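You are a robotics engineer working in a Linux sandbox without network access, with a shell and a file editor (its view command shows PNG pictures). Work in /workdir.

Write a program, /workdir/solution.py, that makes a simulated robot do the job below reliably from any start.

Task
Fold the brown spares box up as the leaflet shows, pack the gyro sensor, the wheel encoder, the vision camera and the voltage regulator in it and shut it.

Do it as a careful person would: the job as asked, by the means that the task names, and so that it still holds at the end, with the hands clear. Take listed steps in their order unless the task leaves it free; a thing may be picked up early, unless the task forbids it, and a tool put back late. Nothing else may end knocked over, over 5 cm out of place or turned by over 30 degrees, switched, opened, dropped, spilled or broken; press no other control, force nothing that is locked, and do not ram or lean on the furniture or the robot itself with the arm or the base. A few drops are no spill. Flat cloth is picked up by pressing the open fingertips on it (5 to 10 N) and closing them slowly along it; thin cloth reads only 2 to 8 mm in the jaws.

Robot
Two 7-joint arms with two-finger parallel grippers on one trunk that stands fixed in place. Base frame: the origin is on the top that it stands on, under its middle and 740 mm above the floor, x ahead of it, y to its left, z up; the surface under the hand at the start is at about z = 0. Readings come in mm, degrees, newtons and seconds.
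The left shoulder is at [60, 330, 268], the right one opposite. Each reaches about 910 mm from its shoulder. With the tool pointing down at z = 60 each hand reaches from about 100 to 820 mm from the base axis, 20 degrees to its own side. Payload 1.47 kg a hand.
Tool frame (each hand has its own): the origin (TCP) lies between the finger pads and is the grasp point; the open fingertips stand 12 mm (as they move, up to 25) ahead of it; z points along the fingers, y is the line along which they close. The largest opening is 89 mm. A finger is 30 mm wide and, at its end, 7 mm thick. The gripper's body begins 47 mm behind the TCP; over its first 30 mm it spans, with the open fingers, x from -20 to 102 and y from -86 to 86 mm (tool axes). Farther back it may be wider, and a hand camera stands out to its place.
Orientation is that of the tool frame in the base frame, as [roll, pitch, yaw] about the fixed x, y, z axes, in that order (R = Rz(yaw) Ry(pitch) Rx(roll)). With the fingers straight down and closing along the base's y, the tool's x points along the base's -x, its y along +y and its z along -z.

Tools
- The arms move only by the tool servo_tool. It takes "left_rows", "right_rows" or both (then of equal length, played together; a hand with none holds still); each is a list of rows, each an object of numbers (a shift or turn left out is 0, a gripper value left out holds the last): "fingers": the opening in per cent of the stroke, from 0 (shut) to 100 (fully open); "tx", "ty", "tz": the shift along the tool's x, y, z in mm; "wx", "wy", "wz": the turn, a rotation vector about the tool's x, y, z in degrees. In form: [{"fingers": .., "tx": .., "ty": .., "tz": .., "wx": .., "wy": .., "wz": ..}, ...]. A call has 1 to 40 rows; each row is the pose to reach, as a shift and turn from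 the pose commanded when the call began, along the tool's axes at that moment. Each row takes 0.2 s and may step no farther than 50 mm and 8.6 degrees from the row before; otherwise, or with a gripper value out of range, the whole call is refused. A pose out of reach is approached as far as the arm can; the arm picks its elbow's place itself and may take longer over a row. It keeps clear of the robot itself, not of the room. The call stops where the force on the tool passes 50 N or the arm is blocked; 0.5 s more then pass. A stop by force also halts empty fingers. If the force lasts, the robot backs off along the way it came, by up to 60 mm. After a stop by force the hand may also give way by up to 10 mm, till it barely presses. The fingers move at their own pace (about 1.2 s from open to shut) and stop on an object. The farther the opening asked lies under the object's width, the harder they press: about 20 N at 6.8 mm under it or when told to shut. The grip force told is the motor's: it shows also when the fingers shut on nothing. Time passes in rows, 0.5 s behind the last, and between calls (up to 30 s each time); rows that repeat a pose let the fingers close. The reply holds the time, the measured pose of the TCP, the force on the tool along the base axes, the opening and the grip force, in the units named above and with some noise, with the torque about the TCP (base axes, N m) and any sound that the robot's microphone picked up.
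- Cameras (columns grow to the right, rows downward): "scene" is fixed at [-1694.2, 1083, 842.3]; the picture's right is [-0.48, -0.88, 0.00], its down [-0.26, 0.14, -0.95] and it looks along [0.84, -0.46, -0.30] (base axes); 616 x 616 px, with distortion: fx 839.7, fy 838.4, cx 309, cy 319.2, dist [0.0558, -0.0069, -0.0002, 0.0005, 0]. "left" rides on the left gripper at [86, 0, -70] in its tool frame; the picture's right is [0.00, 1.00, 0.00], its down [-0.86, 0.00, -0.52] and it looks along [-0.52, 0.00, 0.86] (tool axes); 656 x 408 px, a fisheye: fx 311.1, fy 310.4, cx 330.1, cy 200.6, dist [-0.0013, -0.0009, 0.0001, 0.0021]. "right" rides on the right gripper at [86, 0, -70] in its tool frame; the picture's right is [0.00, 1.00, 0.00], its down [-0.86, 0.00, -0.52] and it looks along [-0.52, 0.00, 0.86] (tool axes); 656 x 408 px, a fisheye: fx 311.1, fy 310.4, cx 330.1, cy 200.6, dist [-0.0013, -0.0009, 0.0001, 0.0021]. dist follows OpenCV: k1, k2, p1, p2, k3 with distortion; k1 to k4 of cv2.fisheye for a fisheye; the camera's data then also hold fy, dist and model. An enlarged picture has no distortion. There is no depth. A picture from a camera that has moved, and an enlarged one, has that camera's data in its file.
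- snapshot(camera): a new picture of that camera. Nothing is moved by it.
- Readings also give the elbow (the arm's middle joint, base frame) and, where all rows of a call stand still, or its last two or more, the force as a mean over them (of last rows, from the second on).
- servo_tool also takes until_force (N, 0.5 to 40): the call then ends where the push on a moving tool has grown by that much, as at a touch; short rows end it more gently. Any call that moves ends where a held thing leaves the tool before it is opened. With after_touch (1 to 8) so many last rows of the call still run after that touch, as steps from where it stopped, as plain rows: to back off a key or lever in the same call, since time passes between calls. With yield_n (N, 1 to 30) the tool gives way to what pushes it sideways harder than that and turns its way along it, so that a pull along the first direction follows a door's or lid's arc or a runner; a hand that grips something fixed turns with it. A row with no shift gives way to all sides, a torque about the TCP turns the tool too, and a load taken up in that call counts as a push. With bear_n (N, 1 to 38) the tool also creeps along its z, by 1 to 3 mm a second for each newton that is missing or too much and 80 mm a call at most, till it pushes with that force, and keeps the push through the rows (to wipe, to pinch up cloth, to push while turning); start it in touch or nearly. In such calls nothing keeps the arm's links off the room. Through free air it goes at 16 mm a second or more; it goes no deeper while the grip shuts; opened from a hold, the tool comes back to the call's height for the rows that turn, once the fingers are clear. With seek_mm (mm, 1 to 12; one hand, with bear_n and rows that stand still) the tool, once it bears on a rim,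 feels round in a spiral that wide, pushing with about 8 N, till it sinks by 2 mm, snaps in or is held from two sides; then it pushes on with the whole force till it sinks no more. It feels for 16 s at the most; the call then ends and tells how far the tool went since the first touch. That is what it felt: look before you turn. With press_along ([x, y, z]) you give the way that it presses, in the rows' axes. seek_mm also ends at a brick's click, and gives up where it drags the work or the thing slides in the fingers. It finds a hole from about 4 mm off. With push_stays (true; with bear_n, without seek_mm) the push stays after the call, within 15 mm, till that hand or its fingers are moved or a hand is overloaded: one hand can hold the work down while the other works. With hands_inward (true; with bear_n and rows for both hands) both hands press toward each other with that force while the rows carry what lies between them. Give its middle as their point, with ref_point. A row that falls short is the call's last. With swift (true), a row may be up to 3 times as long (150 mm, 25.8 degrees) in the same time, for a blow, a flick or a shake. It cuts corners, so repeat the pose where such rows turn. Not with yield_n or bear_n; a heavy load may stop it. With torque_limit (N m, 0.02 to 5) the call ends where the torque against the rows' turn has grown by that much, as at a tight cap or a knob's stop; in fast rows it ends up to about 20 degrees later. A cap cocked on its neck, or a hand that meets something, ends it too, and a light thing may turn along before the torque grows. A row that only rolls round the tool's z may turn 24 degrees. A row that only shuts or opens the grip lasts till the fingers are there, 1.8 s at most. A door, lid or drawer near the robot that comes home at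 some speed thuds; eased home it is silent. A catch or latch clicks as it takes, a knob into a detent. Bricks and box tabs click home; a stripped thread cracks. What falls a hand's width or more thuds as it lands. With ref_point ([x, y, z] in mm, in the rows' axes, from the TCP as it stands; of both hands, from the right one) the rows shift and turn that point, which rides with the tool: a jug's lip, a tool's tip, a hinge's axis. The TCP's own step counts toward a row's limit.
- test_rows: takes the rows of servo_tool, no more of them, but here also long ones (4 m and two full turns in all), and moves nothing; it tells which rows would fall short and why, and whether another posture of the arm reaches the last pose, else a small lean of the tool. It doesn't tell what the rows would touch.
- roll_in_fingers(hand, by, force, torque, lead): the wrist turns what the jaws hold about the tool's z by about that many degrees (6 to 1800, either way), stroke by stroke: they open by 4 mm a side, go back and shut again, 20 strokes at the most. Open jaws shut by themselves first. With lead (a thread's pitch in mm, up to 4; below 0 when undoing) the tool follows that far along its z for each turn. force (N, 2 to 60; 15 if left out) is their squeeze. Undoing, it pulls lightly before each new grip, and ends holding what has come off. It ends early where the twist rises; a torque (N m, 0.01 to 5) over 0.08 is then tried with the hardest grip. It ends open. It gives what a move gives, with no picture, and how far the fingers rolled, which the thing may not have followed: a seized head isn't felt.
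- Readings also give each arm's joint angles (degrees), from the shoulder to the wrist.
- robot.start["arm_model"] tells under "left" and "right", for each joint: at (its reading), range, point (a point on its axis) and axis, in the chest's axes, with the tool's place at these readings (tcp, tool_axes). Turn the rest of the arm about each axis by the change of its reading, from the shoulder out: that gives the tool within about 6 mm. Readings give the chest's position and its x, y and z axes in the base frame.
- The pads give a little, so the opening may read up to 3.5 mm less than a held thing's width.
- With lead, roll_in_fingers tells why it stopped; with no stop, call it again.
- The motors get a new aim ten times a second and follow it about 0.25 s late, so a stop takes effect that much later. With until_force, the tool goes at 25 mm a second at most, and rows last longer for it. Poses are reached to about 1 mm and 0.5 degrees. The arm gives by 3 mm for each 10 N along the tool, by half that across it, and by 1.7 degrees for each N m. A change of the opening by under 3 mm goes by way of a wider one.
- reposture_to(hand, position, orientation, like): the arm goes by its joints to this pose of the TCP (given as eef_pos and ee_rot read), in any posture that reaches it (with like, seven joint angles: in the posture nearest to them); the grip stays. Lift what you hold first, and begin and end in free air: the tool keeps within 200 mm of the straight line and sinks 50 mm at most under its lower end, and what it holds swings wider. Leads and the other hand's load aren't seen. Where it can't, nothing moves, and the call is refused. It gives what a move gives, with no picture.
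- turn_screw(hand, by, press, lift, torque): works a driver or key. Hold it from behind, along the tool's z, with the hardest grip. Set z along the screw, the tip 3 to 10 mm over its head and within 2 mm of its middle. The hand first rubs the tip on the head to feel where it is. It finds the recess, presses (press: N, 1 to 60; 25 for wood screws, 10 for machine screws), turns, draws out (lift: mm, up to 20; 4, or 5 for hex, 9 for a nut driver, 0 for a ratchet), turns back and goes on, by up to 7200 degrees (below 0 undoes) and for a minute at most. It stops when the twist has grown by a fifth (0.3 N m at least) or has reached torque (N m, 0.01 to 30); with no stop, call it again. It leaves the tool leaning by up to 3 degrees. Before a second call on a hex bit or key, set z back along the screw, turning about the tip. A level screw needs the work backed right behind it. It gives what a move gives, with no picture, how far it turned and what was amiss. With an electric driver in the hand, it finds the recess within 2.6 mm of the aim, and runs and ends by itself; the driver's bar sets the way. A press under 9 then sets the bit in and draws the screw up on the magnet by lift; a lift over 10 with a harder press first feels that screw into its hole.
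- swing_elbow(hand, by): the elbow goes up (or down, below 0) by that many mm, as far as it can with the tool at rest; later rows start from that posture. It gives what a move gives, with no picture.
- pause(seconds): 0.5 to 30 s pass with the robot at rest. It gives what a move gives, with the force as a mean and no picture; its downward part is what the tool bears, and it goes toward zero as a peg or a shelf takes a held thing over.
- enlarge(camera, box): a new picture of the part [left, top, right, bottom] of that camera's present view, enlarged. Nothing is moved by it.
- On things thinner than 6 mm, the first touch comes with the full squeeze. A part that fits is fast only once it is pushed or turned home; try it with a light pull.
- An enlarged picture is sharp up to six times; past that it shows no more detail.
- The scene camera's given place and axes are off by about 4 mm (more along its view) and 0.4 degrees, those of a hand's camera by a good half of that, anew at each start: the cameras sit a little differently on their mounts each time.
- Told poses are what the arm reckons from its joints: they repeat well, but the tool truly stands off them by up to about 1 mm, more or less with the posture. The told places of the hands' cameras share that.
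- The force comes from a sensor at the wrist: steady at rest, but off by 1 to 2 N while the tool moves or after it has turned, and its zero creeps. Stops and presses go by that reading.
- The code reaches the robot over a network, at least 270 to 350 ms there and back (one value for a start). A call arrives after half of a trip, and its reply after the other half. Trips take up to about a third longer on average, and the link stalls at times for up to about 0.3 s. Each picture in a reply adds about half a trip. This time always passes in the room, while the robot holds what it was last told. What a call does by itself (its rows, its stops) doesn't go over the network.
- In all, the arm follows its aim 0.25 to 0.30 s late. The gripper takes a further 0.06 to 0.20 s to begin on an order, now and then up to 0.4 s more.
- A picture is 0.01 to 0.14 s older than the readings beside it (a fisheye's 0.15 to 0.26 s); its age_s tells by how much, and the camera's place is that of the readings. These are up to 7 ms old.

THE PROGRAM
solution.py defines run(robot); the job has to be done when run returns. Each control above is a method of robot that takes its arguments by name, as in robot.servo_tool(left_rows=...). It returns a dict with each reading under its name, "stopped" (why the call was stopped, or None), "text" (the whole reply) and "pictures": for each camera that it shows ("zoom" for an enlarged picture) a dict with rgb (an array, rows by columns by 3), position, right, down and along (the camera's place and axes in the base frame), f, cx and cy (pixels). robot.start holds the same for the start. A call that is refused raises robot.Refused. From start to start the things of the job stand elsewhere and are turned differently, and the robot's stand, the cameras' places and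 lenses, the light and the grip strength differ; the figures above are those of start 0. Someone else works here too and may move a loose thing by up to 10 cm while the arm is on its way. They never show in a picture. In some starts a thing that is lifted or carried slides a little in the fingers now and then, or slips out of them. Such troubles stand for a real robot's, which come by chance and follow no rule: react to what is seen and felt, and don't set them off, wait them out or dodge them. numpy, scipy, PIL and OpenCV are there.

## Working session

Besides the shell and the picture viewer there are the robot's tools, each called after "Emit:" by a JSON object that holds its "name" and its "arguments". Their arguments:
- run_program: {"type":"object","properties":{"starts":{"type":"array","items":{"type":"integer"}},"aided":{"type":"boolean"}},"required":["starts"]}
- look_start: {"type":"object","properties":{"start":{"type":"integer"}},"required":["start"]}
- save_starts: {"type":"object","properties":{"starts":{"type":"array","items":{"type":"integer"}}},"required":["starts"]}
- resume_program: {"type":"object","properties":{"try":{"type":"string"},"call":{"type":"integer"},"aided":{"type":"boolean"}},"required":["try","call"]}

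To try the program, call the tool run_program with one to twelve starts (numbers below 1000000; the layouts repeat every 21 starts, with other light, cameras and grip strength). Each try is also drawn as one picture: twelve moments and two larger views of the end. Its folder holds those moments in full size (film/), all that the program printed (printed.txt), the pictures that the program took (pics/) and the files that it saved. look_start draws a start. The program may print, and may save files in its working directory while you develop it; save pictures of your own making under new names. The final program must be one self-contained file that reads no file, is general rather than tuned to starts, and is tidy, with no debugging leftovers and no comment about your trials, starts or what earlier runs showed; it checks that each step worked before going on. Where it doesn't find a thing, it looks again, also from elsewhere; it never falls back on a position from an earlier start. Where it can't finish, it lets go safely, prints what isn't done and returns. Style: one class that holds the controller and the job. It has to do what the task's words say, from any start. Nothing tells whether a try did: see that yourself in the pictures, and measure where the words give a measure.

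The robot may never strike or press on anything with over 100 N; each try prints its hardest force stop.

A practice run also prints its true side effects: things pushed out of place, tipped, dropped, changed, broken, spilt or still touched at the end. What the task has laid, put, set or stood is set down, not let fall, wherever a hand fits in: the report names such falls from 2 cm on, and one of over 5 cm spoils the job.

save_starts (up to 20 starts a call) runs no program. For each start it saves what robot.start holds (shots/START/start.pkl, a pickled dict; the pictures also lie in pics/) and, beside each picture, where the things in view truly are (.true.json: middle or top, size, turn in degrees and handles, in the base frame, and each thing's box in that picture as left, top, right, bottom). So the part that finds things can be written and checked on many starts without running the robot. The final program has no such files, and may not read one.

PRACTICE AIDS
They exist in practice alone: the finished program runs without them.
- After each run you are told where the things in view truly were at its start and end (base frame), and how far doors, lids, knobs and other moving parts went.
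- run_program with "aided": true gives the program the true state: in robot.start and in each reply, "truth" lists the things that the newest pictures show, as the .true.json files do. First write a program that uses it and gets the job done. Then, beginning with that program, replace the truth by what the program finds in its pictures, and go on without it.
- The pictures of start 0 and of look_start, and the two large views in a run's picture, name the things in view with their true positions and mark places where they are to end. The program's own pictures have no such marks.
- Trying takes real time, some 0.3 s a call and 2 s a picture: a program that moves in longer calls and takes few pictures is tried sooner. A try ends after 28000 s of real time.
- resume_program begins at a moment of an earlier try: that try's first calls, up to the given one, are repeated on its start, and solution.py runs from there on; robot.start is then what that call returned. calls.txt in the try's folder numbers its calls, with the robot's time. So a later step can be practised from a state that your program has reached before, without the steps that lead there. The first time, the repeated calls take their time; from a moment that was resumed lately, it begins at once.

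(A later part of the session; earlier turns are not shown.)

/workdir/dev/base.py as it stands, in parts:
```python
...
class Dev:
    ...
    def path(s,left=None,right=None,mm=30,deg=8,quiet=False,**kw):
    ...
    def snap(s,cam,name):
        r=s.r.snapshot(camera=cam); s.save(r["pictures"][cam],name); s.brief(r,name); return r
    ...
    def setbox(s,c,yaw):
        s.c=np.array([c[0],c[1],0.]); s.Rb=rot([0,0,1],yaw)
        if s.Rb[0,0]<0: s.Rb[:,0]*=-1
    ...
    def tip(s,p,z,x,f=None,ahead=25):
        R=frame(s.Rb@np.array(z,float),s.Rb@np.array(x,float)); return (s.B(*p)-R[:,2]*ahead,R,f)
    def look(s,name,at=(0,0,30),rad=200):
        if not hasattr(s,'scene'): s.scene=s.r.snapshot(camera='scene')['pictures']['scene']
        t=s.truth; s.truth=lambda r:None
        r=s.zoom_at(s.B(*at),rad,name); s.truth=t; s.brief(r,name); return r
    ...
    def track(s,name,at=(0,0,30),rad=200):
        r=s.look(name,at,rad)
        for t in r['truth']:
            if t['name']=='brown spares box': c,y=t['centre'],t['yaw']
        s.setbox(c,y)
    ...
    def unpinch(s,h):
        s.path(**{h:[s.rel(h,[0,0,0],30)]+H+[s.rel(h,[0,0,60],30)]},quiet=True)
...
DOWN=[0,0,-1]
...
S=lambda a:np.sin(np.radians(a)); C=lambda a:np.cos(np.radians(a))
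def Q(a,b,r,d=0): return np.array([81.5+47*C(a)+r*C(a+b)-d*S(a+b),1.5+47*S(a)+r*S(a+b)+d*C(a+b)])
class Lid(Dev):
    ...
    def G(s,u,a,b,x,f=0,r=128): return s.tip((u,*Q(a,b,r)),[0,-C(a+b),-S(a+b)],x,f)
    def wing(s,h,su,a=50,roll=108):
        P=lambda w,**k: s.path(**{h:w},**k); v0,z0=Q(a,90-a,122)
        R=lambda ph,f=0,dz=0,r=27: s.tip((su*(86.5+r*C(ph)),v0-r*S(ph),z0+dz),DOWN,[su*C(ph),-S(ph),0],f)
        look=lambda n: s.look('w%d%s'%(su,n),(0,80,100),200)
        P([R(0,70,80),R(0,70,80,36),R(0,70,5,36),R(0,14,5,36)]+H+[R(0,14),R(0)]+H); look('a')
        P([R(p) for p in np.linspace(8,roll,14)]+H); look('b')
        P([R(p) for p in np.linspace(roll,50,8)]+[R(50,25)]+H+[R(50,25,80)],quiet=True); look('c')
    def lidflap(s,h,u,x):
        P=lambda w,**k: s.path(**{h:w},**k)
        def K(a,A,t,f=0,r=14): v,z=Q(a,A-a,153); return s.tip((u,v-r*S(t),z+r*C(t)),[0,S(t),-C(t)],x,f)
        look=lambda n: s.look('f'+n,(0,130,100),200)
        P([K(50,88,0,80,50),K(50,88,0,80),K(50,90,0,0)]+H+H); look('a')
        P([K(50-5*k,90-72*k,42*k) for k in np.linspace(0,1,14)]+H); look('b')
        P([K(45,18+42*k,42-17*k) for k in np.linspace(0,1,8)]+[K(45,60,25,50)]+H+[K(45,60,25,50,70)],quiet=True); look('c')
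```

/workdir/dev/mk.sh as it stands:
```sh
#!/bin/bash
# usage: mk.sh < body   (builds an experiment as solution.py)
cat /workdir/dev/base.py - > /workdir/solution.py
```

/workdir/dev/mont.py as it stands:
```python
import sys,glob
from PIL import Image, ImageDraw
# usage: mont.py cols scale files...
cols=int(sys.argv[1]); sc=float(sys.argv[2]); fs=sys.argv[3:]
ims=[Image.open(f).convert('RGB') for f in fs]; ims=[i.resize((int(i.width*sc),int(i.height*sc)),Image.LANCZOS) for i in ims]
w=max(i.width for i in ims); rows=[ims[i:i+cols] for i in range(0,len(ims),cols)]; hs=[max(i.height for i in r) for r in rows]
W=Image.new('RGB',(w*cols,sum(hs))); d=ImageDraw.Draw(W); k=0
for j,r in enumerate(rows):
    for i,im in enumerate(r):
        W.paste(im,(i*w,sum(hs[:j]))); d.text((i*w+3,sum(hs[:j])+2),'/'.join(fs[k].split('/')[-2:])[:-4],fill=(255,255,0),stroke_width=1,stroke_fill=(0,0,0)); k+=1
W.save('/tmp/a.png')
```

View /tmp/a.png

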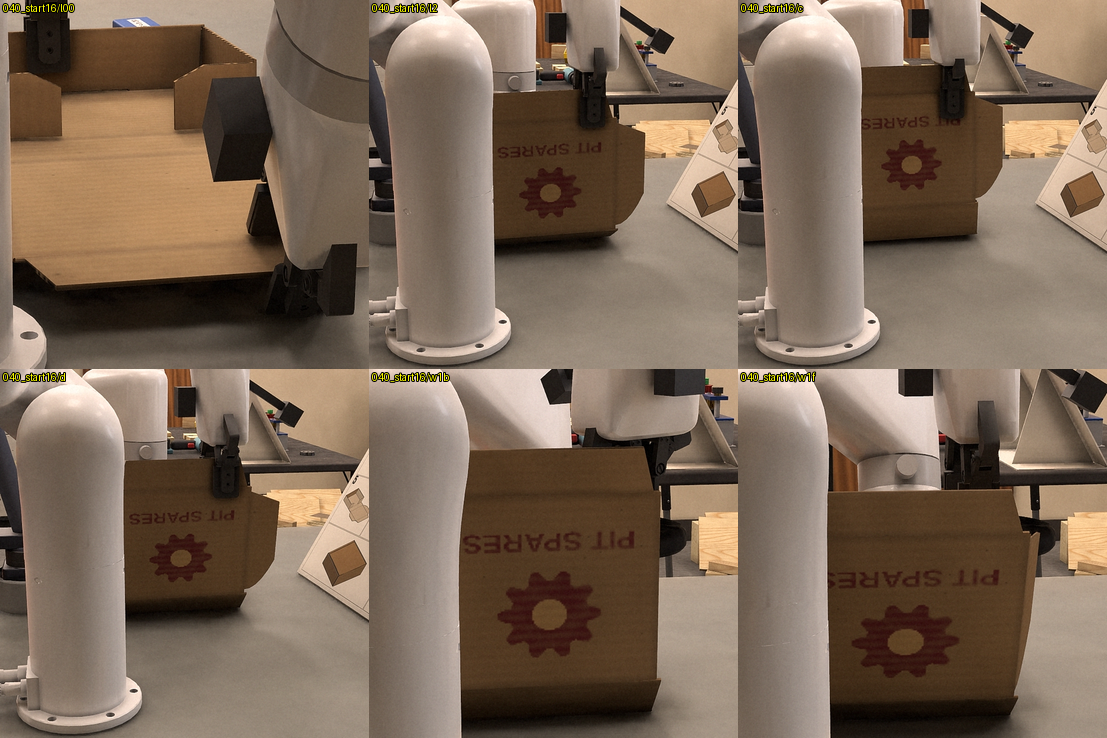

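```bash
cd /workdir; dev/mk.sh <<'EOF'
def run(robot):
    d=s=Lid(robot); x=[1,0,0]; d.setbox([206,4],180)
    P=lambda w,**k: d.path(right=w,**k); G=lambda a,b,f=0,r=119: d.G(50,a,b,x,f,r)
    P([G(20,70,12,140),G(5,85,12,130),G(2,88,12)]+H,mm=8); P([G(2,88)]+H); d.look('b',(0,100,80),250)
    P([G(a,90-a) for a in (9,18,27,36,45,54,63,72,81,88,96)]+H,mm=8); d.look('c',(0,100,80),250)
    P([G(a,90-a) for a in (80,65,50)]+[G(50,40,12)]+H+[G(50,40,12,160),G(50,40,30,202)],mm=12); d.track('d',(0,100,80),250)
    d.wing('right',1); P([d.tip((0,100,245),DOWN,[0,-1,0],70)],quiet=True); d.wing('right',-1); P([d.tip((0,100,245),DOWN,[0,-1,0],70)],quiet=True)
    d.lidflap('right',45,x); d.snap('left','g')
EOF
```

```text
(no output)
```

Emit:
{"name": "resume_program", "arguments": {"try": "041_start16", "call": 140, "aided": true}}

```text
start 16: the program ran to its end; ended at 400 s after 29 calls; force stops 0; side effects: spares box front is still touched; spares box inner is still touched; picture: runs/042_start16/film.png
truly, at the start (base frame, mm): brown spares box middle [165.0, -144.0, 2.0], turned -167.0 degrees; gyro sensor middle [47.0, 162.0, 17.0], turned -100.0 degrees; brown spares box inside top [165.0, -146.0, 3.0], turned -167.0 degrees; wheel encoder middle [119.0, 192.0, 17.0], turned -93.0 degrees; vision camera middle [191.0, 162.0, 18.0], turned -86.0 degrees; voltage regulator middle [263.0, 198.0, 17.0], turned -79.0 degrees; leaflet middle [527.0, -124.0, 133.0], turned -82.0 degrees; brown spares box left front ear middle [253.0, -13.0, 2.0], turned to -0.0 degrees (shut 90.0, open 0.0); brown spares box left side middle [277.0, -118.0, 2.0], turned to 0.0 degrees (shut 90.0, open 0.0); brown spares box left back ear middle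 [301.0, -220.0, 2.0], turned to 0.0 degrees (shut 90.0, open 0.0); brown spares box front wall middle [141.0, -41.0, 2.0], turned to -0.0 degrees (shut 90.0, open 0.0); brown spares box wall top middle [135.0, -15.0, 2.0], turned to -0.0 degrees (shut 90.0, open 0.0); brown spares box inner wall middle [129.0, 11.0, 2.0], turned to 0.0 degrees (shut 90.0, open 0.0); spares board middle [155.0, 180.0, 5.0], turned -90.0 degrees
truly, at the end (base frame, mm): brown spares box middle [206.0, 4.0, 2.0], turned 180.0 degrees; gyro sensor middle [47.0, 162.0, 17.0], turned -100.0 degrees; brown spares box inside top [206.0, 2.0, 3.0], turned 180.0 degrees; wheel encoder middle [119.0, 192.0, 17.0], turned -93.0 degrees; vision camera middle [191.0, 162.0, 18.0], turned -86.0 degrees; voltage regulator middle [263.0, 198.0, 17.0], turned -79.0 degrees; brown spares box wall top middle [207.0, 82.0, 50.0], turned to 83.4 degrees (shut 90.0, open 0.0); brown spares box inner wall middle [207.0, 79.0, 27.0], turned to 97.2 degrees (shut 90.0, open 0.0); brown spares box front wall middle [207.0, 86.0, 26.0], turned to 89.5 degrees (shut 90.0, open 0.0); brown spares box left front ear middle [269.0, 82.0, 26.0], turned to 89.6 degrees (shut 90.0, open 0.0); spares board middle [155.0, 180.0, 5.0], turned -90.0 degrees; brown spares box left side middle [298.0, 4.0, 26.0], turned to 89.9 degrees (shut 90.0, open 0.0); brown spares box right side middle [115.0, 4.0, 26.0], turned to 89.9 degrees (shut 90.0, open 0.0); brown spares box lid flap middle [206.0, -245.0, 138.0], turned to -0.2 degrees (shut 90.0, open 0.0); brown spares box left back ear middle [271.0, -75.0, 25.0], turned to 87.7 degrees (shut 90.0, open 0.0); brown spares box right back ear middle [141.0, -75.0,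 25.0], turned to 87.1 degrees (shut 90.0, open 0.0)
truly, parts that move: brown spares box left front ear turns from 90 (shut) to 0 (open) degrees: -0 at the start, -0 to 89.7 on the way, 89.6 at the end; brown spares box left side turns from 90 (shut) to 0 (open) degrees: 0 at the start, 0 to 90 on the way, 89.9 at the end; brown spares box left back ear turns from 90 (shut) to 0 (open) degrees: 0 at the start, 0 to 87.8 on the way, 87.7 at the end; brown spares box front wall turns from 90 (shut) to 0 (open) degrees: -0 at the start, -0 to 90.2 on the way, 89.5 at the end; brown spares box wall top turns from 90 (shut) to 0 (open) degrees: -0 at the start, -0 to 83.6 on the way, 83.4 at the end; brown spares box inner wall turns from 90 (shut) to 0 (open) degrees: 0 at the start, 0 to 97.2 on the way, 97.2 at the end; brown spares box right front ear turns from 90 (shut) to 0 (open) degrees: 89.6 at the start, 89.6 to 89.7 on the way, 89.6 at the end; brown spares box right side turns from 90 (shut) to 0 (open) degrees: 90 at the start, 89.9 to 90 on the way, 89.9 at the end
 326 r tip [ 49.7 128.7 122.3] F [1.6 0.5 3.5] w 12.5 q -2,-45,48,157,37,62,15
 328 r tip [ 49.9 128.4 122.1] F [-0.4  0.1  2.9] w 3.2 q -2,-45,48,157,37,62,15
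  T b box [206.0, 4.0, 2.0] y180.0 t0 WT=83 IW=97 FW=90 LF=-9 LFE=90 RFE=90 L=89 LS=90 RS=90
 334 r tip [ 49.7  78.9 167.1] F [0.8 4.8 3.8] w 4.1 q -5,-43,51,145,33,69,23
  T c box [205.0, 7.0, 2.0] y180.0 t0 LF=-12 L=14
 339 r tip [ 49.6 112.  238.4] F [-0.1  0.  -0.5] w 30.0 q -4,-49,39,141,28,82,19
  T d box [206.0, 4.0, 2.0] y180.0 t0 LF=-0 LBE=88
 346 r tip [113.6 111.3 158.3] F [ 0.2 -0.1  0. ] w 0.0 q -12,-33,48,144,28,62,17
  T w1a box [206.0, 4.0, 2.0] y180.0 t0 L=38
 351 r tip [ 77.6  86.1 158.2] F [ 0.1 -0.   0.5] w 0.0 q 13,-27,32,147,16,58,-73
  T w1b box [206.0, 4.0, 2.0] y180.0 t0
  T w1c box [206.0, 4.0, 2.0] y180.0 t0
 368 r tip [-114.3  112.4  159. ] F [ 0.1 -0.5  0.9] w 0.0 q 55,-56,23,163,20,71,-117
  T w-1a box [206.0, 4.0, 2.0] y180.0 t0
 373 r tip [-79.1  86.4 158.4] F [-0.4  0.1  0.3] w 0.0 q 24,-57,43,157,36,75,-31
  T w-1b box [206.0, 4.0, 2.0] y180.0 t0
  T w-1c box [206.0, 4.0, 2.0] y180.0 t0
 388 r tip [ 44.4 111.3 203.3] F [-0.1  0.2  0.2] w 0.0 q -8,-53,44,145,34,80,15
  T fa box [206.0, 4.0, 2.0] y180.0 t0
 393 r tip [ 43.9 251.   91.5] F [-0.3  0.   0. ] w 0.0 q -23,-50,80,153,17,71,26
  T fb box [206.0, 4.0, 2.0] y180.0 t0 L=18
  T fc box [206.0, 4.0, 2.0] y180.0 t0 RBE=87
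  T g box [206.0, 4.0, 2.0] y180.0 t0
```

```bash
cd /workdir; python dev/mont.py 3 0.6 runs/042_start16/{b,c,d}.png
```

```text
(no output)
```

View /tmp/a.png

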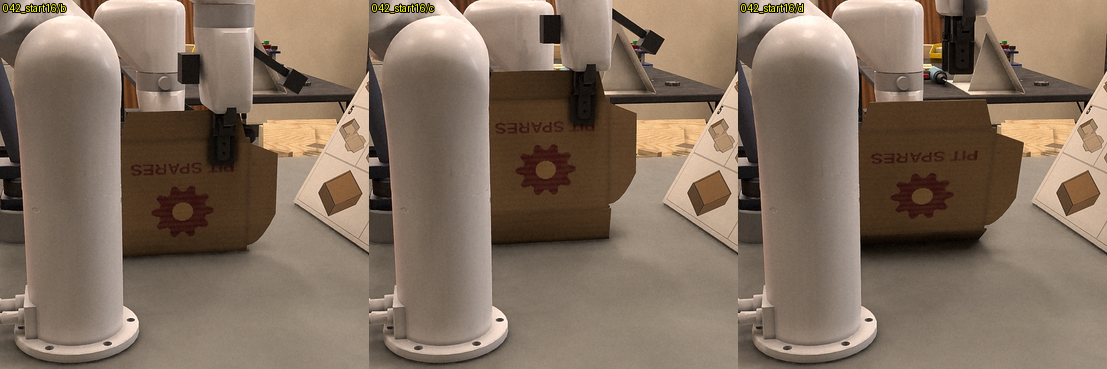

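```bash
cd /workdir
python - <<'EOF'
s=open('dev/base.py').read()
a=s.index("    def wing(s,h,su"); b=s.index("    def lidflap")
s=s[:a]+'''    def wing(s,h,su,a=36,roll=152,slide=False,reps=3):
        P=lambda w,**k: s.path(**{h:w},**k); v0,z0=Q(a,90-a,120)
        R=lambda ph,f=0,dz=0,r=37: s.tip((su*(86.5+r*C(ph)),v0-r*S(ph),z0+dz),DOWN,[su*C(ph),-S(ph),0],f)
        look=lambda n: s.look('w%d%s'%(su,n),(0,80,100),200)
        if not slide: P([R(0,70,90),R(0,70,90),R(0,70,5),R(0,14,5)]+H,quiet=True)
        P([R(0,14,3),R(0,14),R(0)]+H); look('a')
        for k in range(reps):
            P([R(p) for p in np.linspace(80 if k else 8,roll,10 if k else 20)]+H); look('b%d'%k); s.snap(h,'wh%d%d'%(su,k))
            P([R(p) for p in np.linspace(roll,80,10)],quiet=True)
        P([R(80,25)]+H+[R(80,25,90)],quiet=True); look('c'); s.snap(h,'whc%d'%su)
'''+s[b:]
open('dev/base.py','w').write(s)
EOF
dev/mk.sh <<'EOF'
def run(robot):
    d=s=Lid(robot); x=[1,0,0]; d.setbox([206,4],180)
    P=lambda w,**k: d.path(right=w,**k); G=lambda a,b,f=0,r=120: d.G(50,a,b,x,f,r)
    P([G(20,70,12,140),G(5,85,12,130),G(2,88,12)]+H,mm=8,quiet=True); P([G(2,88)]+H)
    P([G(2+k*8,88+k*35) for k in np.linspace(0,1,8)]+H); d.look('b',(0,100,80),250)
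    P([G(10+k*88,123-k*118) for k in np.linspace(0,1,14)]+H,mm=8); d.look('c',(0,100,80),250); d.snap('right','ch')
    P([G(98-k*62,5+k*49) for k in np.linspace(0,1,8)]+[G(36,54,14)]+H,mm=12); d.track('d',(0,100,80),250)
    d.wing('right',1,slide=True); P([d.tip((0,100,245),DOWN,[0,-1,0],70)],quiet=True); d.track('e',(0,100,80),250); d.wing('right',-1); P([d.tip((0,100,245),DOWN,[0,-1,0],70)],quiet=True)
    d.snap('right','g')
EOF
```

```text
(no output)
```

Emit:
{"name": "resume_program", "arguments": {"try": "041_start16", "call": 140, "aided": true}}

```text
start 16: the program crashed; ended at 331 s after 3 calls; force stops 0; side effects: spares box front is still touched; spares box inner is still touched; spares box lid is still touched; spares box flap is still touched; picture: runs/043_start16/film.png
truly, at the start (base frame, mm): brown spares box middle [165.0, -144.0, 2.0], turned -167.0 degrees; gyro sensor middle [47.0, 162.0, 17.0], turned -100.0 degrees; brown spares box inside top [165.0, -146.0, 3.0], turned -167.0 degrees; wheel encoder middle [119.0, 192.0, 17.0], turned -93.0 degrees; vision camera middle [191.0, 162.0, 18.0], turned -86.0 degrees; voltage regulator middle [263.0, 198.0, 17.0], turned -79.0 degrees; leaflet middle [527.0, -124.0, 133.0], turned -82.0 degrees; brown spares box left front ear middle [253.0, -13.0, 2.0], turned to -0.0 degrees (shut 90.0, open 0.0); brown spares box left side middle [277.0, -118.0, 2.0], turned to 0.0 degrees (shut 90.0, open 0.0); brown spares box left back ear middle [301.0, -220.0, 2.0], turned to 0.0 degrees (shut 90.0, open 0.0); brown spares box front wall middle [141.0, -41.0, 2.0], turned to -0.0 degrees (shut 90.0, open 0.0); brown spares box wall top middle [135.0, -15.0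, 2.0], turned to -0.0 degrees (shut 90.0, open 0.0); brown spares box inner wall middle [129.0, 11.0, 2.0], turned to 0.0 degrees (shut 90.0, open 0.0); spares board middle [155.0, 180.0, 5.0], turned -90.0 degrees
truly, at the end (base frame, mm): brown spares box middle [205.0, 4.0, 2.0], turned 180.0 degrees; brown spares box inside top [205.0, 2.0, 3.0], turned 180.0 degrees; wheel encoder middle [119.0, 192.0, 17.0], turned -93.0 degrees; vision camera middle [191.0, 162.0, 18.0], turned -86.0 degrees; voltage regulator middle [263.0, 198.0, 17.0], turned -79.0 degrees; brown spares box wall top middle [206.0, 82.0, 50.0], turned to 83.4 degrees (shut 90.0, open 0.0); brown spares box inner wall middle [206.0, 79.0, 27.0], turned to 97.1 degrees (shut 90.0, open 0.0); brown spares box front wall middle [206.0, 86.0, 26.0], turned to 89.5 degrees (shut 90.0, open 0.0); brown spares box lid flap middle [205.0, -55.0, 165.0], turned to -8.9 degrees (shut 90.0, open 0.0); brown spares box left front ear middle [268.0, 82.0, 26.0], turned to 89.6 degrees (shut 90.0, open 0.0); brown spares box lid middle [205.0, -92.0, 77.0], turned to 107.8 degrees (shut 90.0, open 0.0); brown spares box left lid wing middle [310.0, -92.0, 80.0], turned to 0.0 degrees (shut 90.0, open 0.0); brown spares box left back ear middle [270.0, -76.0, 25.0], turned to 87.6 degrees (shut 90.0, open 0.0); spares board middle [155.0, 180.0, 5.0], turned -90.0 degrees; brown spares box left side middle [297.0, 3.0, 26.0], turned to 90.0 degrees (shut 90.0, open 0.0); brown spares box right side middle [114.0, 4.0, 26.0], turned to 90.0 degrees (shut 90.0, open 0.0)
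truly, parts that move: brown spares box left front ear turns from 90 (shut) to 0 (open) degrees: -0 at the start, -0 to 89.6 on the way, 89.6 at the end; brown spares box left side turns from 90 (shut) to 0 (open) degrees: 0 at the start, 0 to 90 on the way, 90 at the end; brown spares box left back ear turns from 90 (shut) to 0 (open) degrees: 0 at the start, 0 to 87.6 on the way, 87.6 at the end; brown spares box front wall turns from 90 (shut) to 0 (open) degrees: -0 at the start, -0 to 89.5 on the way, 89.5 at the end; brown spares box wall top turns from 90 (shut) to 0 (open) degrees: -0 at the start, -0 to 83.4 on the way, 83.4 at the end; brown spares box inner wall turns from 90 (shut) to 0 (open) degrees: 0 at the start, 0 to 97.1 on the way, 97.1 at the end; brown spares box lid flap turns from 90 (shut) to 0 (open) degrees: 1.4 at the start, -9.4 to 1.4 on the way, -8.9 at the end; brown spares box left lid wing turns from 90 (shut) to 0 (open) degrees: 0 at the start, 0 to 0 on the way, 0 at the end
 328 r tip [ 49.7 128.4 123.1] F [-0.2  0.1  2.8] w 3.2 q -2,-46,48,157,37,62,15
FAIL t=330.6  ['right hand out of reach, approached as far as the arm can: row 6 (row 6: the arm would meet the other arm; short by 16.0 mm and 7.0 degrees)']
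 331 l tip [  0.9 -77.9  20.3] F [-1.9  0.5  0.6] w 9.7 q 62,-11,-3,165,-1,26,60
 331 r tip [ 49.2  78.7 116.1] F [ 1.3 -0.4  2.1] w 3.2 q -27,-35,83,133,20,72,38
Traceback (most recent call last):
  File "solution.py", line 280, in run
    P([G(2+k*8,88+k*35) for k in np.linspace(0,1,8)]+H); d.look('b',(0,100,80),250)
    ~^^^^^^^^^^^^^^^^^^^^^^^^^^^^^^^^^^^^^^^^^^^^^^^^^^
  File "solution.py", line 278, in <lambda>
    P=lambda w,**k: d.path(right=w,**k); G=lambda a,b,f=0,r=120: d.G(50,a,b,x,f,r)
                    ~~~~~~^^^^^^^^^^^^^
  File "solution.py", line 58, in path
    if not s.last['stopped'] or 'limit' in s.last['stopped']: s.show('FAIL'); s.hand('left'); s.hand('right'); raise Exception('%s off by %.1f'%(h,e))
                                                                                                               ^^^^^^^^^^^^^^^^^^^^^^^^^^^^^^^^^^^^^^^
Exception: right off by 45.9
```

```bash
cd /workdir
dev/mk.sh <<'EOF'
def run(robot):
    d=s=Lid(robot); x=[1,0,0]; d.setbox([206,4],180)
    P=lambda w,**k: d.path(right=w,**k); G=lambda a,b,f=0,r=120: d.G(50,a,b,x,f,r)
    P([G(20,70,12,140),G(5,85,12,130),G(2,88,12)]+H,mm=8,quiet=True); P([G(2,88)]+H)
    P([G(4,100)]+H); d.look('b',(0,100,80),250)
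    P([G(4+k*96,100-k*98) for k in np.linspace(0,1,14)]+H,mm=8); d.look('c',(0,100,80),250); d.snap('right','ch')
    P([G(100-k*64,2+k*52) for k in np.linspace(0,1,8)]+[G(36,54,14)]+H+[G(36,54,14,124)],mm=12); d.track('d',(0,100,80),250)
    d.wing('right',1,slide=True); P([d.tip((0,100,245),DOWN,[0,-1,0],70)],quiet=True); d.track('e',(0,100,80),250)
    d.snap('right','g')
EOF
```

```text
(no output)
```

Emit:
{"name": "resume_program", "arguments": {"try": "041_start16", "call": 140, "aided": true}}

```text
start 16: the program ran to its end; ended at 385 s after 30 calls; force stops 0; side effects: spares box front is still touched; spares box inner is still touched; picture: runs/044_start16/film.png
truly, at the start (base frame, mm): brown spares box middle [165.0, -144.0, 2.0], turned -167.0 degrees; gyro sensor middle [47.0, 162.0, 17.0], turned -100.0 degrees; brown spares box inside top [165.0, -146.0, 3.0], turned -167.0 degrees; wheel encoder middle [119.0, 192.0, 17.0], turned -93.0 degrees; vision camera middle [191.0, 162.0, 18.0], turned -86.0 degrees; voltage regulator middle [263.0, 198.0, 17.0], turned -79.0 degrees; leaflet middle [527.0, -124.0, 133.0], turned -82.0 degrees; brown spares box left front ear middle [253.0, -13.0, 2.0], turned to -0.0 degrees (shut 90.0, open 0.0); brown spares box left side middle [277.0, -118.0, 2.0], turned to 0.0 degrees (shut 90.0, open 0.0); brown spares box left back ear middle [301.0, -220.0, 2.0], turned to 0.0 degrees (shut 90.0, open 0.0); brown spares box front wall middle [141.0, -41.0, 2.0], turned to -0.0 degrees (shut 90.0, open 0.0); brown spares box wall top middle [135.0, -15.0, 2.0], turned to -0.0 degrees (shut 90.0, open 0.0); brown spares box inner wall middle [129.0, 11.0, 2.0], turned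 to 0.0 degrees (shut 90.0, open 0.0); spares board middle [155.0, 180.0, 5.0], turned -90.0 degrees
truly, at the end (base frame, mm): brown spares box middle [206.0, 4.0, 2.0], turned 180.0 degrees; gyro sensor middle [47.0, 162.0, 17.0], turned -100.0 degrees; brown spares box inside top [206.0, 2.0, 4.0], turned 180.0 degrees; wheel encoder middle [119.0, 192.0, 17.0], turned -93.0 degrees; vision camera middle [191.0, 162.0, 18.0], turned -86.0 degrees; voltage regulator middle [263.0, 198.0, 17.0], turned -79.0 degrees; brown spares box wall top middle [206.0, 82.0, 50.0], turned to 83.4 degrees (shut 90.0, open 0.0); brown spares box inner wall middle [206.0, 79.0, 27.0], turned to 97.2 degrees (shut 90.0, open 0.0); brown spares box front wall middle [206.0, 86.0, 26.0], turned to 89.6 degrees (shut 90.0, open 0.0); brown spares box left front ear middle [269.0, 82.0, 26.0], turned to 89.6 degrees (shut 90.0, open 0.0); brown spares box lid flap middle [205.0, -128.0, 202.0], turned to -28.1 degrees (shut 90.0, open 0.0); spares board middle [155.0, 180.0, 5.0], turned -90.0 degrees; brown spares box left side middle [298.0, 4.0, 26.0], turned to 89.9 degrees (shut 90.0, open 0.0); brown spares box right side middle [115.0, 4.0, 26.0], turned to 89.9 degrees (shut 90.0, open 0.0); brown spares box lid middle [206.0, -116.0, 109.0], turned to 47.4 degrees (shut 90.0, open 0.0); brown spares box left back ear middle [271.0, -76.0, 25.0], turned to 87.7 degrees (shut 90.0, open 0.0)
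truly, parts that move: brown spares box left front ear turns from 90 (shut) to 0 (open) degrees: -0 at the start, -0 to 89.7 on the way, 89.6 at the end; brown spares box left side turns from 90 (shut) to 0 (open) degrees: 0 at the start, 0 to 90 on the way, 89.9 at the end; brown spares box left back ear turns from 90 (shut) to 0 (open) degrees: 0 at the start, 0 to 87.8 on the way, 87.7 at the end; brown spares box front wall turns from 90 (shut) to 0 (open) degrees: -0 at the start, -0 to 90.1 on the way, 89.6 at the end; brown spares box wall top turns from 90 (shut) to 0 (open) degrees: -0 at the start, -0 to 83.4 on the way, 83.4 at the end; brown spares box inner wall turns from 90 (shut) to 0 (open) degrees: 0 at the start, 0 to 97.2 on the way, 97.2 at the end; brown spares box lid flap turns from 90 (shut) to 0 (open) degrees: 1.4 at the start, -51.3 to 1.4 on the way, -28.1 at the end; brown spares box left lid wing turns from 90 (shut) to 0 (open) degrees: 0 at the start, 0 to 149.9 on the way, 80.6 at the end
 328 r tip [ 49.5 128.2 123.1] F [1.1 0.3 3. ] w 3.2 q -2,-46,48,157,37,62,16
 330 r tip [ 49.4  98.8 120.8] F [ 0.4 -0.9  2.9] w 3.2 q -14,-38,66,144,27,67,29
  T b box [206.0, 4.0, 2.0] y180.0 t0 WT=83 IW=97 FW=90 LF=-9 LFE=90 L=100 LS=90 LBE=88
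 336 r tip [ 49.2  51.5 163.9] F [1.2 3.9 0.9] w 3.6 q -16,-35,68,133,24,74,34
  T c box [205.0, 6.0, 2.0] y180.0 t0 L=19 RS=90
  T ch box [205.0, 6.0, 2.0] y180.0 t0 BW=87
 342 r tip [ 49.  119.8 151.7] F [-0.2  0.2 -0.4] w 14.0 q -2,-47,45,153,34,68,17
  T d box [206.0, 4.0, 2.0] y180.0 t0 LF=-0 L=51
 346 r tip [123.  119.7 147.6] F [-0.3 -0.8 -0.1] w 2.8 q -15,-32,50,145,28,59,14
  T w1a box [206.0, 4.0, 2.0] y180.0 t0 L=48
 352 r tip [ 54.6 102.6 148.6] F [ 3.5 -0.4  0.8] w 3.6 q 22,-32,25,153,15,57,-115
  T w1b0 box [206.0, 4.0, 2.0] y180.0 t0 LLW=150 LF=-51
  T wh10 box [206.0, 4.0, 2.0] y180.0 t0 RFE=90
 362 r tip [ 54.1 101.7 148.7] F [3.6 0.1 1.4] w 3.6 q 21,-32,26,152,16,57,-115
  T w1b1 box [205.0, 4.0, 2.0] y180.0 t0
  T wh11 box [205.0, 4.0, 2.0] y180.0 t0
 372 r tip [ 54.5 102.1 148.5] F [ 2.8 -0.1  1.5] w 3.6 q 22,-32,25,153,15,57,-115
  T w1b2 box [206.0, 4.0, 2.0] y180.0 t0
  T wh12 box [206.0, 4.0, 2.0] y180.0 t0
  T w1c box [206.0, 4.0, 2.0] y180.0 t0 LF=-28 LLW=81
  T whc1 box [206.0, 4.0, 2.0] y180.0 t0 RBE=87
  T e box [206.0, 4.0, 2.0] y180.0 t0
  T g box [206.0, 4.0, 2.0] y180.0 t0
```

```bash
cd /workdir; python dev/mont.py 3 0.6 runs/044_start16/{w1a,w1b0,e,wh10,whc1,g}.png; tail -3 runs/044_start16/calls.txt
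```

```text
168 383.3 s servo_tool
169 383.7 s enlarge
170 384.6 s snapshot
```

View /tmp/a.png

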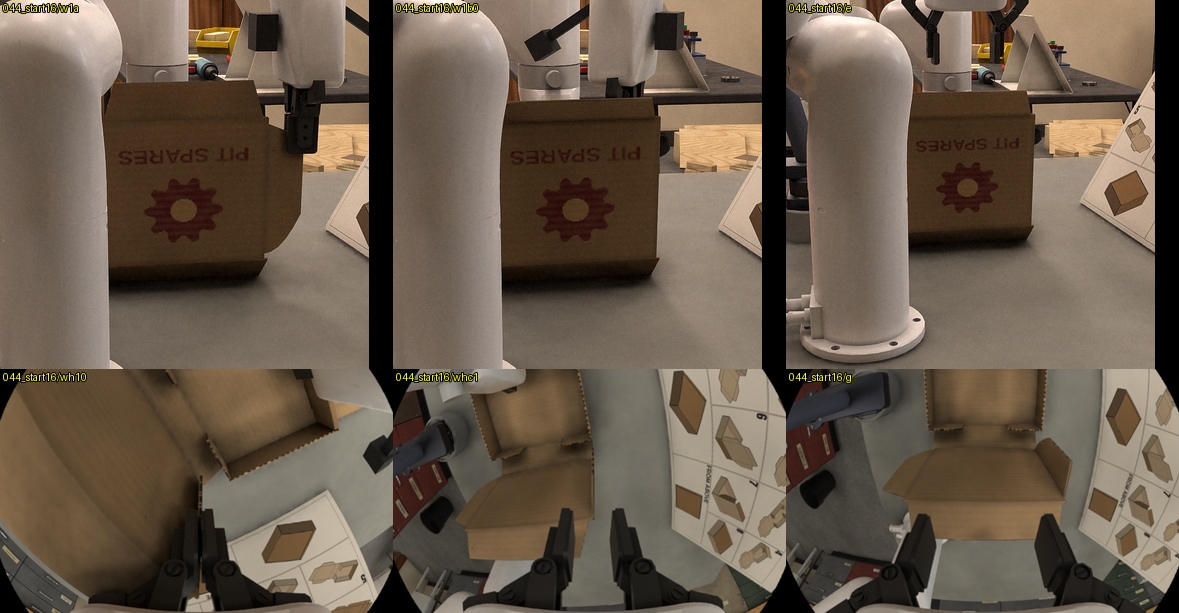

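```bash
cd /workdir
python - <<'EOF'
s=open('dev/base.py').read()
s=s.replace("""            P([R(p) for p in np.linspace(80 if k else 8,roll,10 if k else 20)]+H); look('b%d'%k); s.snap(h,'wh%d%d'%(su,k))
            P([R(p) for p in np.linspace(roll,80,10)],quiet=True)
        P([R(80,25)]+H+[R(80,25,90)],quiet=True); look('c'); s.snap(h,'whc%d'%su)""","""            P([R(p) for p in np.linspace(70 if k else 8,roll,12 if k else 20)]+H,quiet=k<reps-1)
            if k==reps-1: s.snap(h,'wh%d'%su)
            P([R(p) for p in np.linspace(roll,70 if k<reps-1 else 95,12)],quiet=True)
        P([R(95,35)]+H+[R(90,35),R(90,35,90)],quiet=True); s.snap(h,'whc%d'%su)""")
a=s.index("    def lidflap")
s=s[:a]+'''    def lidflap(s,h,u,x):
        P=lambda w,**k: s.path(**{h:w},**k)
        def K(a,A,t,f=0,r=16): v,z=Q(a,A-a,153); return s.tip((u,v-r*S(t),z+r*C(t)),[0,S(t),-C(t)],x,f)
        look=lambda n: s.look('f'+n,(0,130,100),200)
        P([K(40,85,-20,80,60),K(40,85,-20,80),K(40,88,-20,0)]+H+H); look('a')
        P([K(40,88-73*k,-20+75*k) for k in np.linspace(0,1,14)]+H); look('b'); s.snap(h,'fbh')
        for k in range(2): P([K(40,15+20*k,55-50*k) for k in np.r_[0:1:8j,1:0:8j]]+H)
        P([K(40,15+20*k,55-30*k) for k in np.linspace(0,1,8)]+[K(40,35,25,50)]+H+[K(40,35,25,50,70)],quiet=True); look('c'); s.snap(h,'fch')
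'''
open('dev/base.py','w').write(s)
EOF
dev/mk.sh <<'EOF'
def run(robot):
    d=s=Lid(robot); x=[1,0,0]; d.setbox([206,4],180)
    P=lambda w,**k: d.path(right=w,**k)
    d.wing('right',-1,a=40,roll=155); P([d.tip((0,100,245),DOWN,[0,-1,0],70)],quiet=True)
    d.lidflap('right',40,x)
EOF
```

```text
(no output)
```

Emit:
{"name": "resume_program", "arguments": {"try": "044_start16", "call": 170, "aided": true}}

```text
start 16: the program ran to its end; ended at 454 s after 24 calls; force stops 0; side effects: spares box front is still touched; spares box inner is still touched; picture: runs/045_start16/film.png
truly, at the start (base frame, mm): brown spares box middle [165.0, -144.0, 2.0], turned -167.0 degrees; gyro sensor middle [47.0, 162.0, 17.0], turned -100.0 degrees; brown spares box inside top [165.0, -146.0, 3.0], turned -167.0 degrees; wheel encoder middle [119.0, 192.0, 17.0], turned -93.0 degrees; vision camera middle [191.0, 162.0, 18.0], turned -86.0 degrees; voltage regulator middle [263.0, 198.0, 17.0], turned -79.0 degrees; leaflet middle [527.0, -124.0, 133.0], turned -82.0 degrees; brown spares box left front ear middle [253.0, -13.0, 2.0], turned to -0.0 degrees (shut 90.0, open 0.0); brown spares box left side middle [277.0, -118.0, 2.0], turned to 0.0 degrees (shut 90.0, open 0.0); brown spares box left back ear middle [301.0, -220.0, 2.0], turned to 0.0 degrees (shut 90.0, open 0.0); brown spares box front wall middle [141.0, -41.0, 2.0], turned to -0.0 degrees (shut 90.0, open 0.0); brown spares box wall top middle [135.0, -15.0, 2.0], turned to -0.0 degrees (shut 90.0, open 0.0); brown spares box inner wall middle [129.0, 11.0, 2.0], turned to 0.0 degrees (shut 90.0, open 0.0); spares board middle [155.0, 180.0, 5.0], turned -90.0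 degrees
truly, at the end (base frame, mm): brown spares box middle [206.0, 4.0, 2.0], turned 180.0 degrees; gyro sensor middle [47.0, 162.0, 17.0], turned -100.0 degrees; brown spares box inside top [206.0, 2.0, 4.0], turned 180.0 degrees; wheel encoder middle [119.0, 192.0, 17.0], turned -93.0 degrees; vision camera middle [191.0, 162.0, 18.0], turned -86.0 degrees; voltage regulator middle [263.0, 198.0, 17.0], turned -79.0 degrees; brown spares box wall top middle [207.0, 82.0, 50.0], turned to 83.4 degrees (shut 90.0, open 0.0); brown spares box inner wall middle [206.0, 79.0, 27.0], turned to 97.1 degrees (shut 90.0, open 0.0); brown spares box front wall middle [206.0, 86.0, 26.0], turned to 89.5 degrees (shut 90.0, open 0.0); brown spares box left front ear middle [269.0, 82.0, 26.0], turned to 89.6 degrees (shut 90.0, open 0.0); brown spares box lid flap middle [206.0, -231.0, 133.0], turned to 66.0 degrees (shut 90.0, open 0.0); spares board middle [155.0, 180.0, 5.0], turned -90.0 degrees; brown spares box left side middle [298.0, 4.0, 25.0], turned to 89.9 degrees (shut 90.0, open 0.0); brown spares box right side middle [115.0, 4.0, 26.0], turned to 89.9 degrees (shut 90.0, open 0.0); brown spares box left lid wing middle [296.0, -171.0, 79.0], turned to 80.6 degrees (shut 90.0, open 0.0); brown spares box lid middle [206.0, -180.0, 64.0], turned to 29.1 degrees (shut 90.0, open 0.0)
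truly, parts that move: brown spares box left front ear turns from 90 (shut) to 0 (open) degrees: -0 at the start, -0 to 89.7 on the way, 89.6 at the end; brown spares box left side turns from 90 (shut) to 0 (open) degrees: 0 at the start, 0 to 90 on the way, 89.9 at the end; brown spares box left back ear turns from 90 (shut) to 0 (open) degrees: 0 at the start, 0 to 87.7 on the way, 87.7 at the end; brown spares box front wall turns from 90 (shut) to 0 (open) degrees: -0 at the start, -0 to 90.1 on the way, 89.5 at the end; brown spares box wall top turns from 90 (shut) to 0 (open) degrees: -0 at the start, -0 to 83.4 on the way, 83.4 at the end; brown spares box inner wall turns from 90 (shut) to 0 (open) degrees: 0 at the start, 0 to 97.2 on the way, 97.1 at the end; brown spares box lid flap turns from 90 (shut) to 0 (open) degrees: 1.4 at the start, -51.3 to 117.5 on the way, 66 at the end; brown spares box left lid wing turns from 90 (shut) to 0 (open) degrees: 0 at the start, 0 to 149.9 on the way, 80.6 at the end
 394 r tip [-124.   117.5  152.3] F [ 0.5 -0.2  0.7] w 2.8 q 55,-59,26,165,23,72,-117
  T w-1a box [206.0, 4.0, 2.0] y180.0 t0 WT=83 IW=97 FW=90 LFE=90 LS=90 RS=90 LF=-28 L=48
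 416 r tip [-54.8 101.7 152.3] F [-3.3 -0.1  0.3] w 3.6 q 11,-66,48,158,43,82,1
  T wh-1 box [206.0, 4.0, 2.0] y179.0 t0 LF=-46 RLW=150
  T whc-1 box [206.0, 4.0, 2.0] y180.0 t0 RFE=90 LF=-28 RLW=88
 431 r tip [ 39.7 128.3 200.3] F [ 0.3 -0.2  0.3] w 3.2 q -4,-62,28,160,46,78,1
  T fa box [206.0, 4.0, 2.0] y180.0 t0 LF=-19
 436 r tip [ 40.1 251.7  80.5] F [-0.6  0.1  0.9] w 2.8 q 18,5,39,146,-28,82,76
  T fb box [206.0, 4.0, 2.0] y180.0 t0 LF=117 LLW=81 L=27
  T fbh box [206.0, 4.0, 2.0] y180.0 t0
 443 r tip [ 40.  251.7  80.5] F [-0.3 -0.1  1.1] w 2.8 q 14,5,43,146,-28,82,77
 448 r tip [ 40.1 251.6  80.8] F [-0.7  0.4  0.8] w 3.2 q 10,6,46,146,-29,82,77
  T fc box [206.0, 4.0, 2.0] y180.0 t0 LF=66 L=29 LBE=88
  T fch box [206.0, 4.0, 2.0] y180.0 t0
```

```bash
cd /workdir; tail -1 runs/045_start16/calls.txt
cat >> dev/base.py <<'EOF'
    def shut(s,h,g,u,x):
        P=lambda w,**k: s.path(**{h:w},**k); O=lambda w,**k: s.path(**{g:w},**k)
        T=lambda v,z,t=35: s.tip((u,v,z),[0,-S(t),-C(t)],x,0)
        def Ld(r,ph,t=35): d=1.5+6*abs(S(ph-t)); return T(81.5-r*C(ph)+d*S(ph),48.5+r*S(ph)+d*C(ph),t)
        U=lambda v,z,t=42: s.tip((u,v-6*C(t),z-6*S(t)),[0,S(t),-C(t)],x,0)
        look=lambda n: s.look('s'+n,(0,20,70),170)
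        P([T(285,170),T(285,75),T(260,75)],quiet=True)
        P([T(127+135*C(a),12+135*S(a)) for a in np.linspace(28,88,11)],mm=15); look('a')
        s.unpinch(g); O([U(-95,90),U(-95,44),U(-84,44)])
        P([T(130,44),T(88,44)]+H,mm=6); look('b'); s.snap(h,'sbh')
        P([Ld(3,40),Ld(10,36),Ld(20,30),Ld(30,24),Ld(45,20)]+H,mm=4); look('c'); s.snap(g,'sch')
        O([U(-100,44),U(-100,85),U(-80,83),U(-69,78)]+H,mm=8); look('d'); s.snap(g,'sdh')
        s.path(**{h:[Ld(70,11)]+H,g:[U(-70.5,64)]+H},mm=3); look('e')
        O([U(-110,70)]); P([Ld(120,7,15),Ld(135,-.5,0)]+H,mm=8); look('f')
        P([T(-50,120,0)]+H); look('g'); s.snap(h,'sgh'); s.last=s.r.pause(seconds=20); look('h')
EOF
dev/mk.sh <<'EOF'
def run(robot):
    d=s=Lid(robot); x=[1,0,0]; d.setbox([206,4],180)
    d.shut('right','left',50,x)
EOF
```

```text
194 453.5 s snapshot
```

Emit:
{"name": "resume_program", "arguments": {"try": "045_start16", "call": 194, "aided": true}}

```text
start 16: the program crashed; ended at 498 s after 19 calls; force stops 1, the hardest at 64 N; side effects: spares box lid is still touched; spares box flap is still touched; picture: runs/046_start16/film.png
truly, at the start (base frame, mm): brown spares box middle [165.0, -144.0, 2.0], turned -167.0 degrees; gyro sensor middle [47.0, 162.0, 17.0], turned -100.0 degrees; brown spares box inside top [165.0, -146.0, 3.0], turned -167.0 degrees; wheel encoder middle [119.0, 192.0, 17.0], turned -93.0 degrees; vision camera middle [191.0, 162.0, 18.0], turned -86.0 degrees; voltage regulator middle [263.0, 198.0, 17.0], turned -79.0 degrees; leaflet middle [527.0, -124.0, 133.0], turned -82.0 degrees; brown spares box left front ear middle [253.0, -13.0, 2.0], turned to -0.0 degrees (shut 90.0, open 0.0); brown spares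 box left side middle [277.0, -118.0, 2.0], turned to 0.0 degrees (shut 90.0, open 0.0); brown spares box left back ear middle [301.0, -220.0, 2.0], turned to 0.0 degrees (shut 90.0, open 0.0); brown spares box front wall middle [141.0, -41.0, 2.0], turned to -0.0 degrees (shut 90.0, open 0.0); brown spares box wall top middle [135.0, -15.0, 2.0], turned to -0.0 degrees (shut 90.0, open 0.0); brown spares box inner wall middle [129.0, 11.0, 2.0], turned to 0.0 degrees (shut 90.0, open 0.0); spares board middle [155.0, 180.0, 5.0], turned -90.0 degrees
truly, at the end (base frame, mm): brown spares box middle [205.0, 47.0, 2.0], turned -177.0 degrees; gyro sensor middle [46.0, 178.0, 17.0], turned -97.0 degrees; brown spares box inside top [205.0, 45.0, 3.0], turned -177.0 degrees; wheel encoder middle [116.0, 212.0, 17.0], turned -90.0 degrees; vision camera middle [189.0, 186.0, 18.0], turned -83.0 degrees; voltage regulator middle [259.0, 226.0, 17.0], turned -76.0 degrees; brown spares box lid middle [206.0, 28.0, 65.0], turned to 90.7 degrees (shut 90.0, open 0.0); brown spares box left front ear middle [264.0, 128.0, 25.0], turned to 89.6 degrees (shut 90.0, open 0.0); brown spares box lid flap middle [202.0, 113.0, 67.0], turned to 69.4 degrees (shut 90.0, open 0.0); brown spares box left lid wing middle [310.0, 36.0, 63.0], turned to 8.6 degrees (shut 90.0, open 0.0); brown spares box wall top middle [202.0, 125.0, 49.0], turned to 88.0 degrees (shut 90.0, open 0.0); brown spares box left side middle [296.0, 51.0, 25.0], turned to 90.0 degrees (shut 90.0, open 0.0); brown spares box front wall middle [201.0, 129.0, 25.0], turned to 89.4 degrees (shut 90.0, open 0.0); brown spares box inner wall middle [202.0, 121.0, 26.0], turned to 91.2 degrees (shut 90.0, open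 0.0); brown spares box left back ear middle [274.0, -29.0, 25.0], turned to 88.7 degrees (shut 90.0, open 0.0); brown spares box back wall middle [209.0, -41.0, 24.0], turned to 75.7 degrees (shut 90.0, open 0.0)
truly, parts that move: brown spares box left front ear turns from 90 (shut) to 0 (open) degrees: -0 at the start, -0 to 90.9 on the way, 89.6 at the end; brown spares box left side turns from 90 (shut) to 0 (open) degrees: 0 at the start, 0 to 90 on the way, 90 at the end; brown spares box left back ear turns from 90 (shut) to 0 (open) degrees: 0 at the start, 0 to 88.7 on the way, 88.7 at the end; brown spares box front wall turns from 90 (shut) to 0 (open) degrees: -0 at the start, -0 to 90.6 on the way, 89.4 at the end; brown spares box wall top turns from 90 (shut) to 0 (open) degrees: -0 at the start, -0 to 88 on the way, 88 at the end; brown spares box inner wall turns from 90 (shut) to 0 (open) degrees: 0 at the start, 0 to 97.2 on the way, 91.2 at the end; brown spares box lid flap turns from 90 (shut) to 0 (open) degrees: -28.1 at the start, -46.1 to 117.5 on the way, 69.4 at the end; brown spares box right side turns from 90 (shut) to 0 (open) degrees: 89.9 at the start, 89.8 to 89.9 on the way, 89.8 at the end
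 468 l tip [ 50.  -88.6  39.9] F [ 0.3 -0.4  0.3] w 0.0 q 22,-16,11,172,95,36,-52
 476 r tip [52.6 93.5 50.6] F [-1.9 33.9 33.5] w 0.0 q 92,-58,-96,171,-79,23,72
  T sb box [206.0, 16.0, 1.0] y-178.0 t0 LFE=91 LBE=88 L=71 BW=47 LLW=74
  T sbh box [206.0, 16.0, 1.0] y-178.0 t0 RBE=95
 482 r tip [50.7 40.9 66.8] F [-0.1  3.4  2.8] w 0.0 q 108,-55,-93,165,-85,21,92
  T sc box [204.0, 9.0, 2.0] y-179.0 t0 L=84 LLW=24 BW=75
  T sch box [204.0, 9.0, 2.0] y-179.0 t0 RBE=172
 488 l tip [ 49.9 -73.7  74. ] F [ 0.5 -0.1  0.5] w 0.0 q 20,-26,17,172,88,39,-37
  T sd box [204.0, 9.0, 2.0] y-179.0 t0 LF=81
  T sdh box [204.0, 9.0, 2.0] y-179.0 t0 LFE=90
 493 l tip [ 50.1 -76.6  59.5] F [ 0.3 -3.6 -0.4] w 0.0 q 19,-21,17,172,92,38,-43
 493 r tip [50.4 14.6 66.1] F [0.  5.5 5.5] w 0.0 q 117,-54,-95,161,-89,20,101
  T se box [204.0, 21.0, 2.0] y-179.0 t0 LF=103 L=89 LLW=14
path t=495.1  ["left hand out of reach, approached as far as the arm can: row 2 (row 2: the arm would meet the robot's body; short by 5.0 mm and 0.0 degrees)"]
 495 l tip [  50.  -109.6   65. ] F [0.  0.  0.1] w 0.0 q 15,-28,12,176,81,42,-41
FAIL t=498.2 stopped in row 12 (right hand): the force on the tool passed its limit at 64 N (the readings are from after th ['stops so far: 1, the hardest at 64 N']
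 498 l tip [  51.5 -114.5   66.4] F [ 0.7 -1.5  0.5] w 0.0 q 14,-29,12,176,80,42,-40
 498 r tip [ 50.7 -40.5  69.7] F [0.3 0.9 2.8] w 0.0 q 152,-44,-90,137,-56,52,100
Traceback (most recent call last):
  File "solution.py", line 295, in run
    d.shut('right','left',50,x)
    ~~~~~~^^^^^^^^^^^^^^^^^^^^^
  File "solution.py", line 291, in shut
    O([U(-110,70)]); P([Ld(120,7,15),Ld(135,-.5,0)]+H,mm=8); look('f')
                     ~^^^^^^^^^^^^^^^^^^^^^^^^^^^^^^^^^^^^^
  File "solution.py", line 279, in <lambda>
    P=lambda w,**k: s.path(**{h:w},**k); O=lambda w,**k: s.path(**{g:w},**k)
                    ~~~~~~^^^^^^^^^^^^^
  File "solution.py", line 58, in path
    if not s.last['stopped'] or 'limit' in s.last['stopped']: s.show('FAIL'); s.hand('left'); s.hand('right'); raise Exception('%s off by %.1f'%(h,e))
                                                                                                               ^^^^^^^^^^^^^^^^^^^^^^^^^^^^^^^^^^^^^^^
Exception: right off by 25.9
```

```bash
cd /workdir; head -5 runs/046_start16/printed.txt; python dev/mont.py 3 0.7 runs/046_start16/{sa,sb,sc,sbh,sch,sdh}.png; tail -20 runs/046_start16/calls.txt
```

```text
 460 r tip [ 49.9 131.4 147. ] F [-0.  -0.1 -0.4] w 0.0 q 39,-55,-19,176,22,44,11
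  T sa box [206.0, 4.0, 2.0] y180.0 t0 WT=83 IW=97 FW=90 LFE=90 LF=66 LLW=81 L=59 LS=90 RS=90
 468 l tip [ 50.  -88.6  39.9] F [ 0.3 -0.4  0.3] w 0.0 q 22,-16,11,172,95,36,-52
 476 r tip [52.6 93.5 50.6] F [-1.9 33.9 33.5] w 0.0 q 92,-58,-96,171,-79,23,72
  T sb box [206.0, 16.0, 1.0] y-178.0 t0 LFE=91 LBE=88 L=71 BW=47 LLW=74
194 453.5 s snapshot
195 457.3 s servo_tool
196 460.4 s servo_tool
197 460.8 s snapshot
198 461.3 s enlarge
199 464.6 s servo_tool
200 468.4 s servo_tool
201 476.1 s servo_tool
202 476.5 s enlarge
203 477.3 s snapshot
204 482.2 s servo_tool
205 482.6 s enlarge
206 483.4 s snapshot
207 487.9 s servo_tool
208 488.3 s enlarge
209 489.1 s snapshot
210 492.9 s servo_tool
211 493.3 s enlarge
212 495.1 s servo_tool
213 498.2 s servo_tool
```

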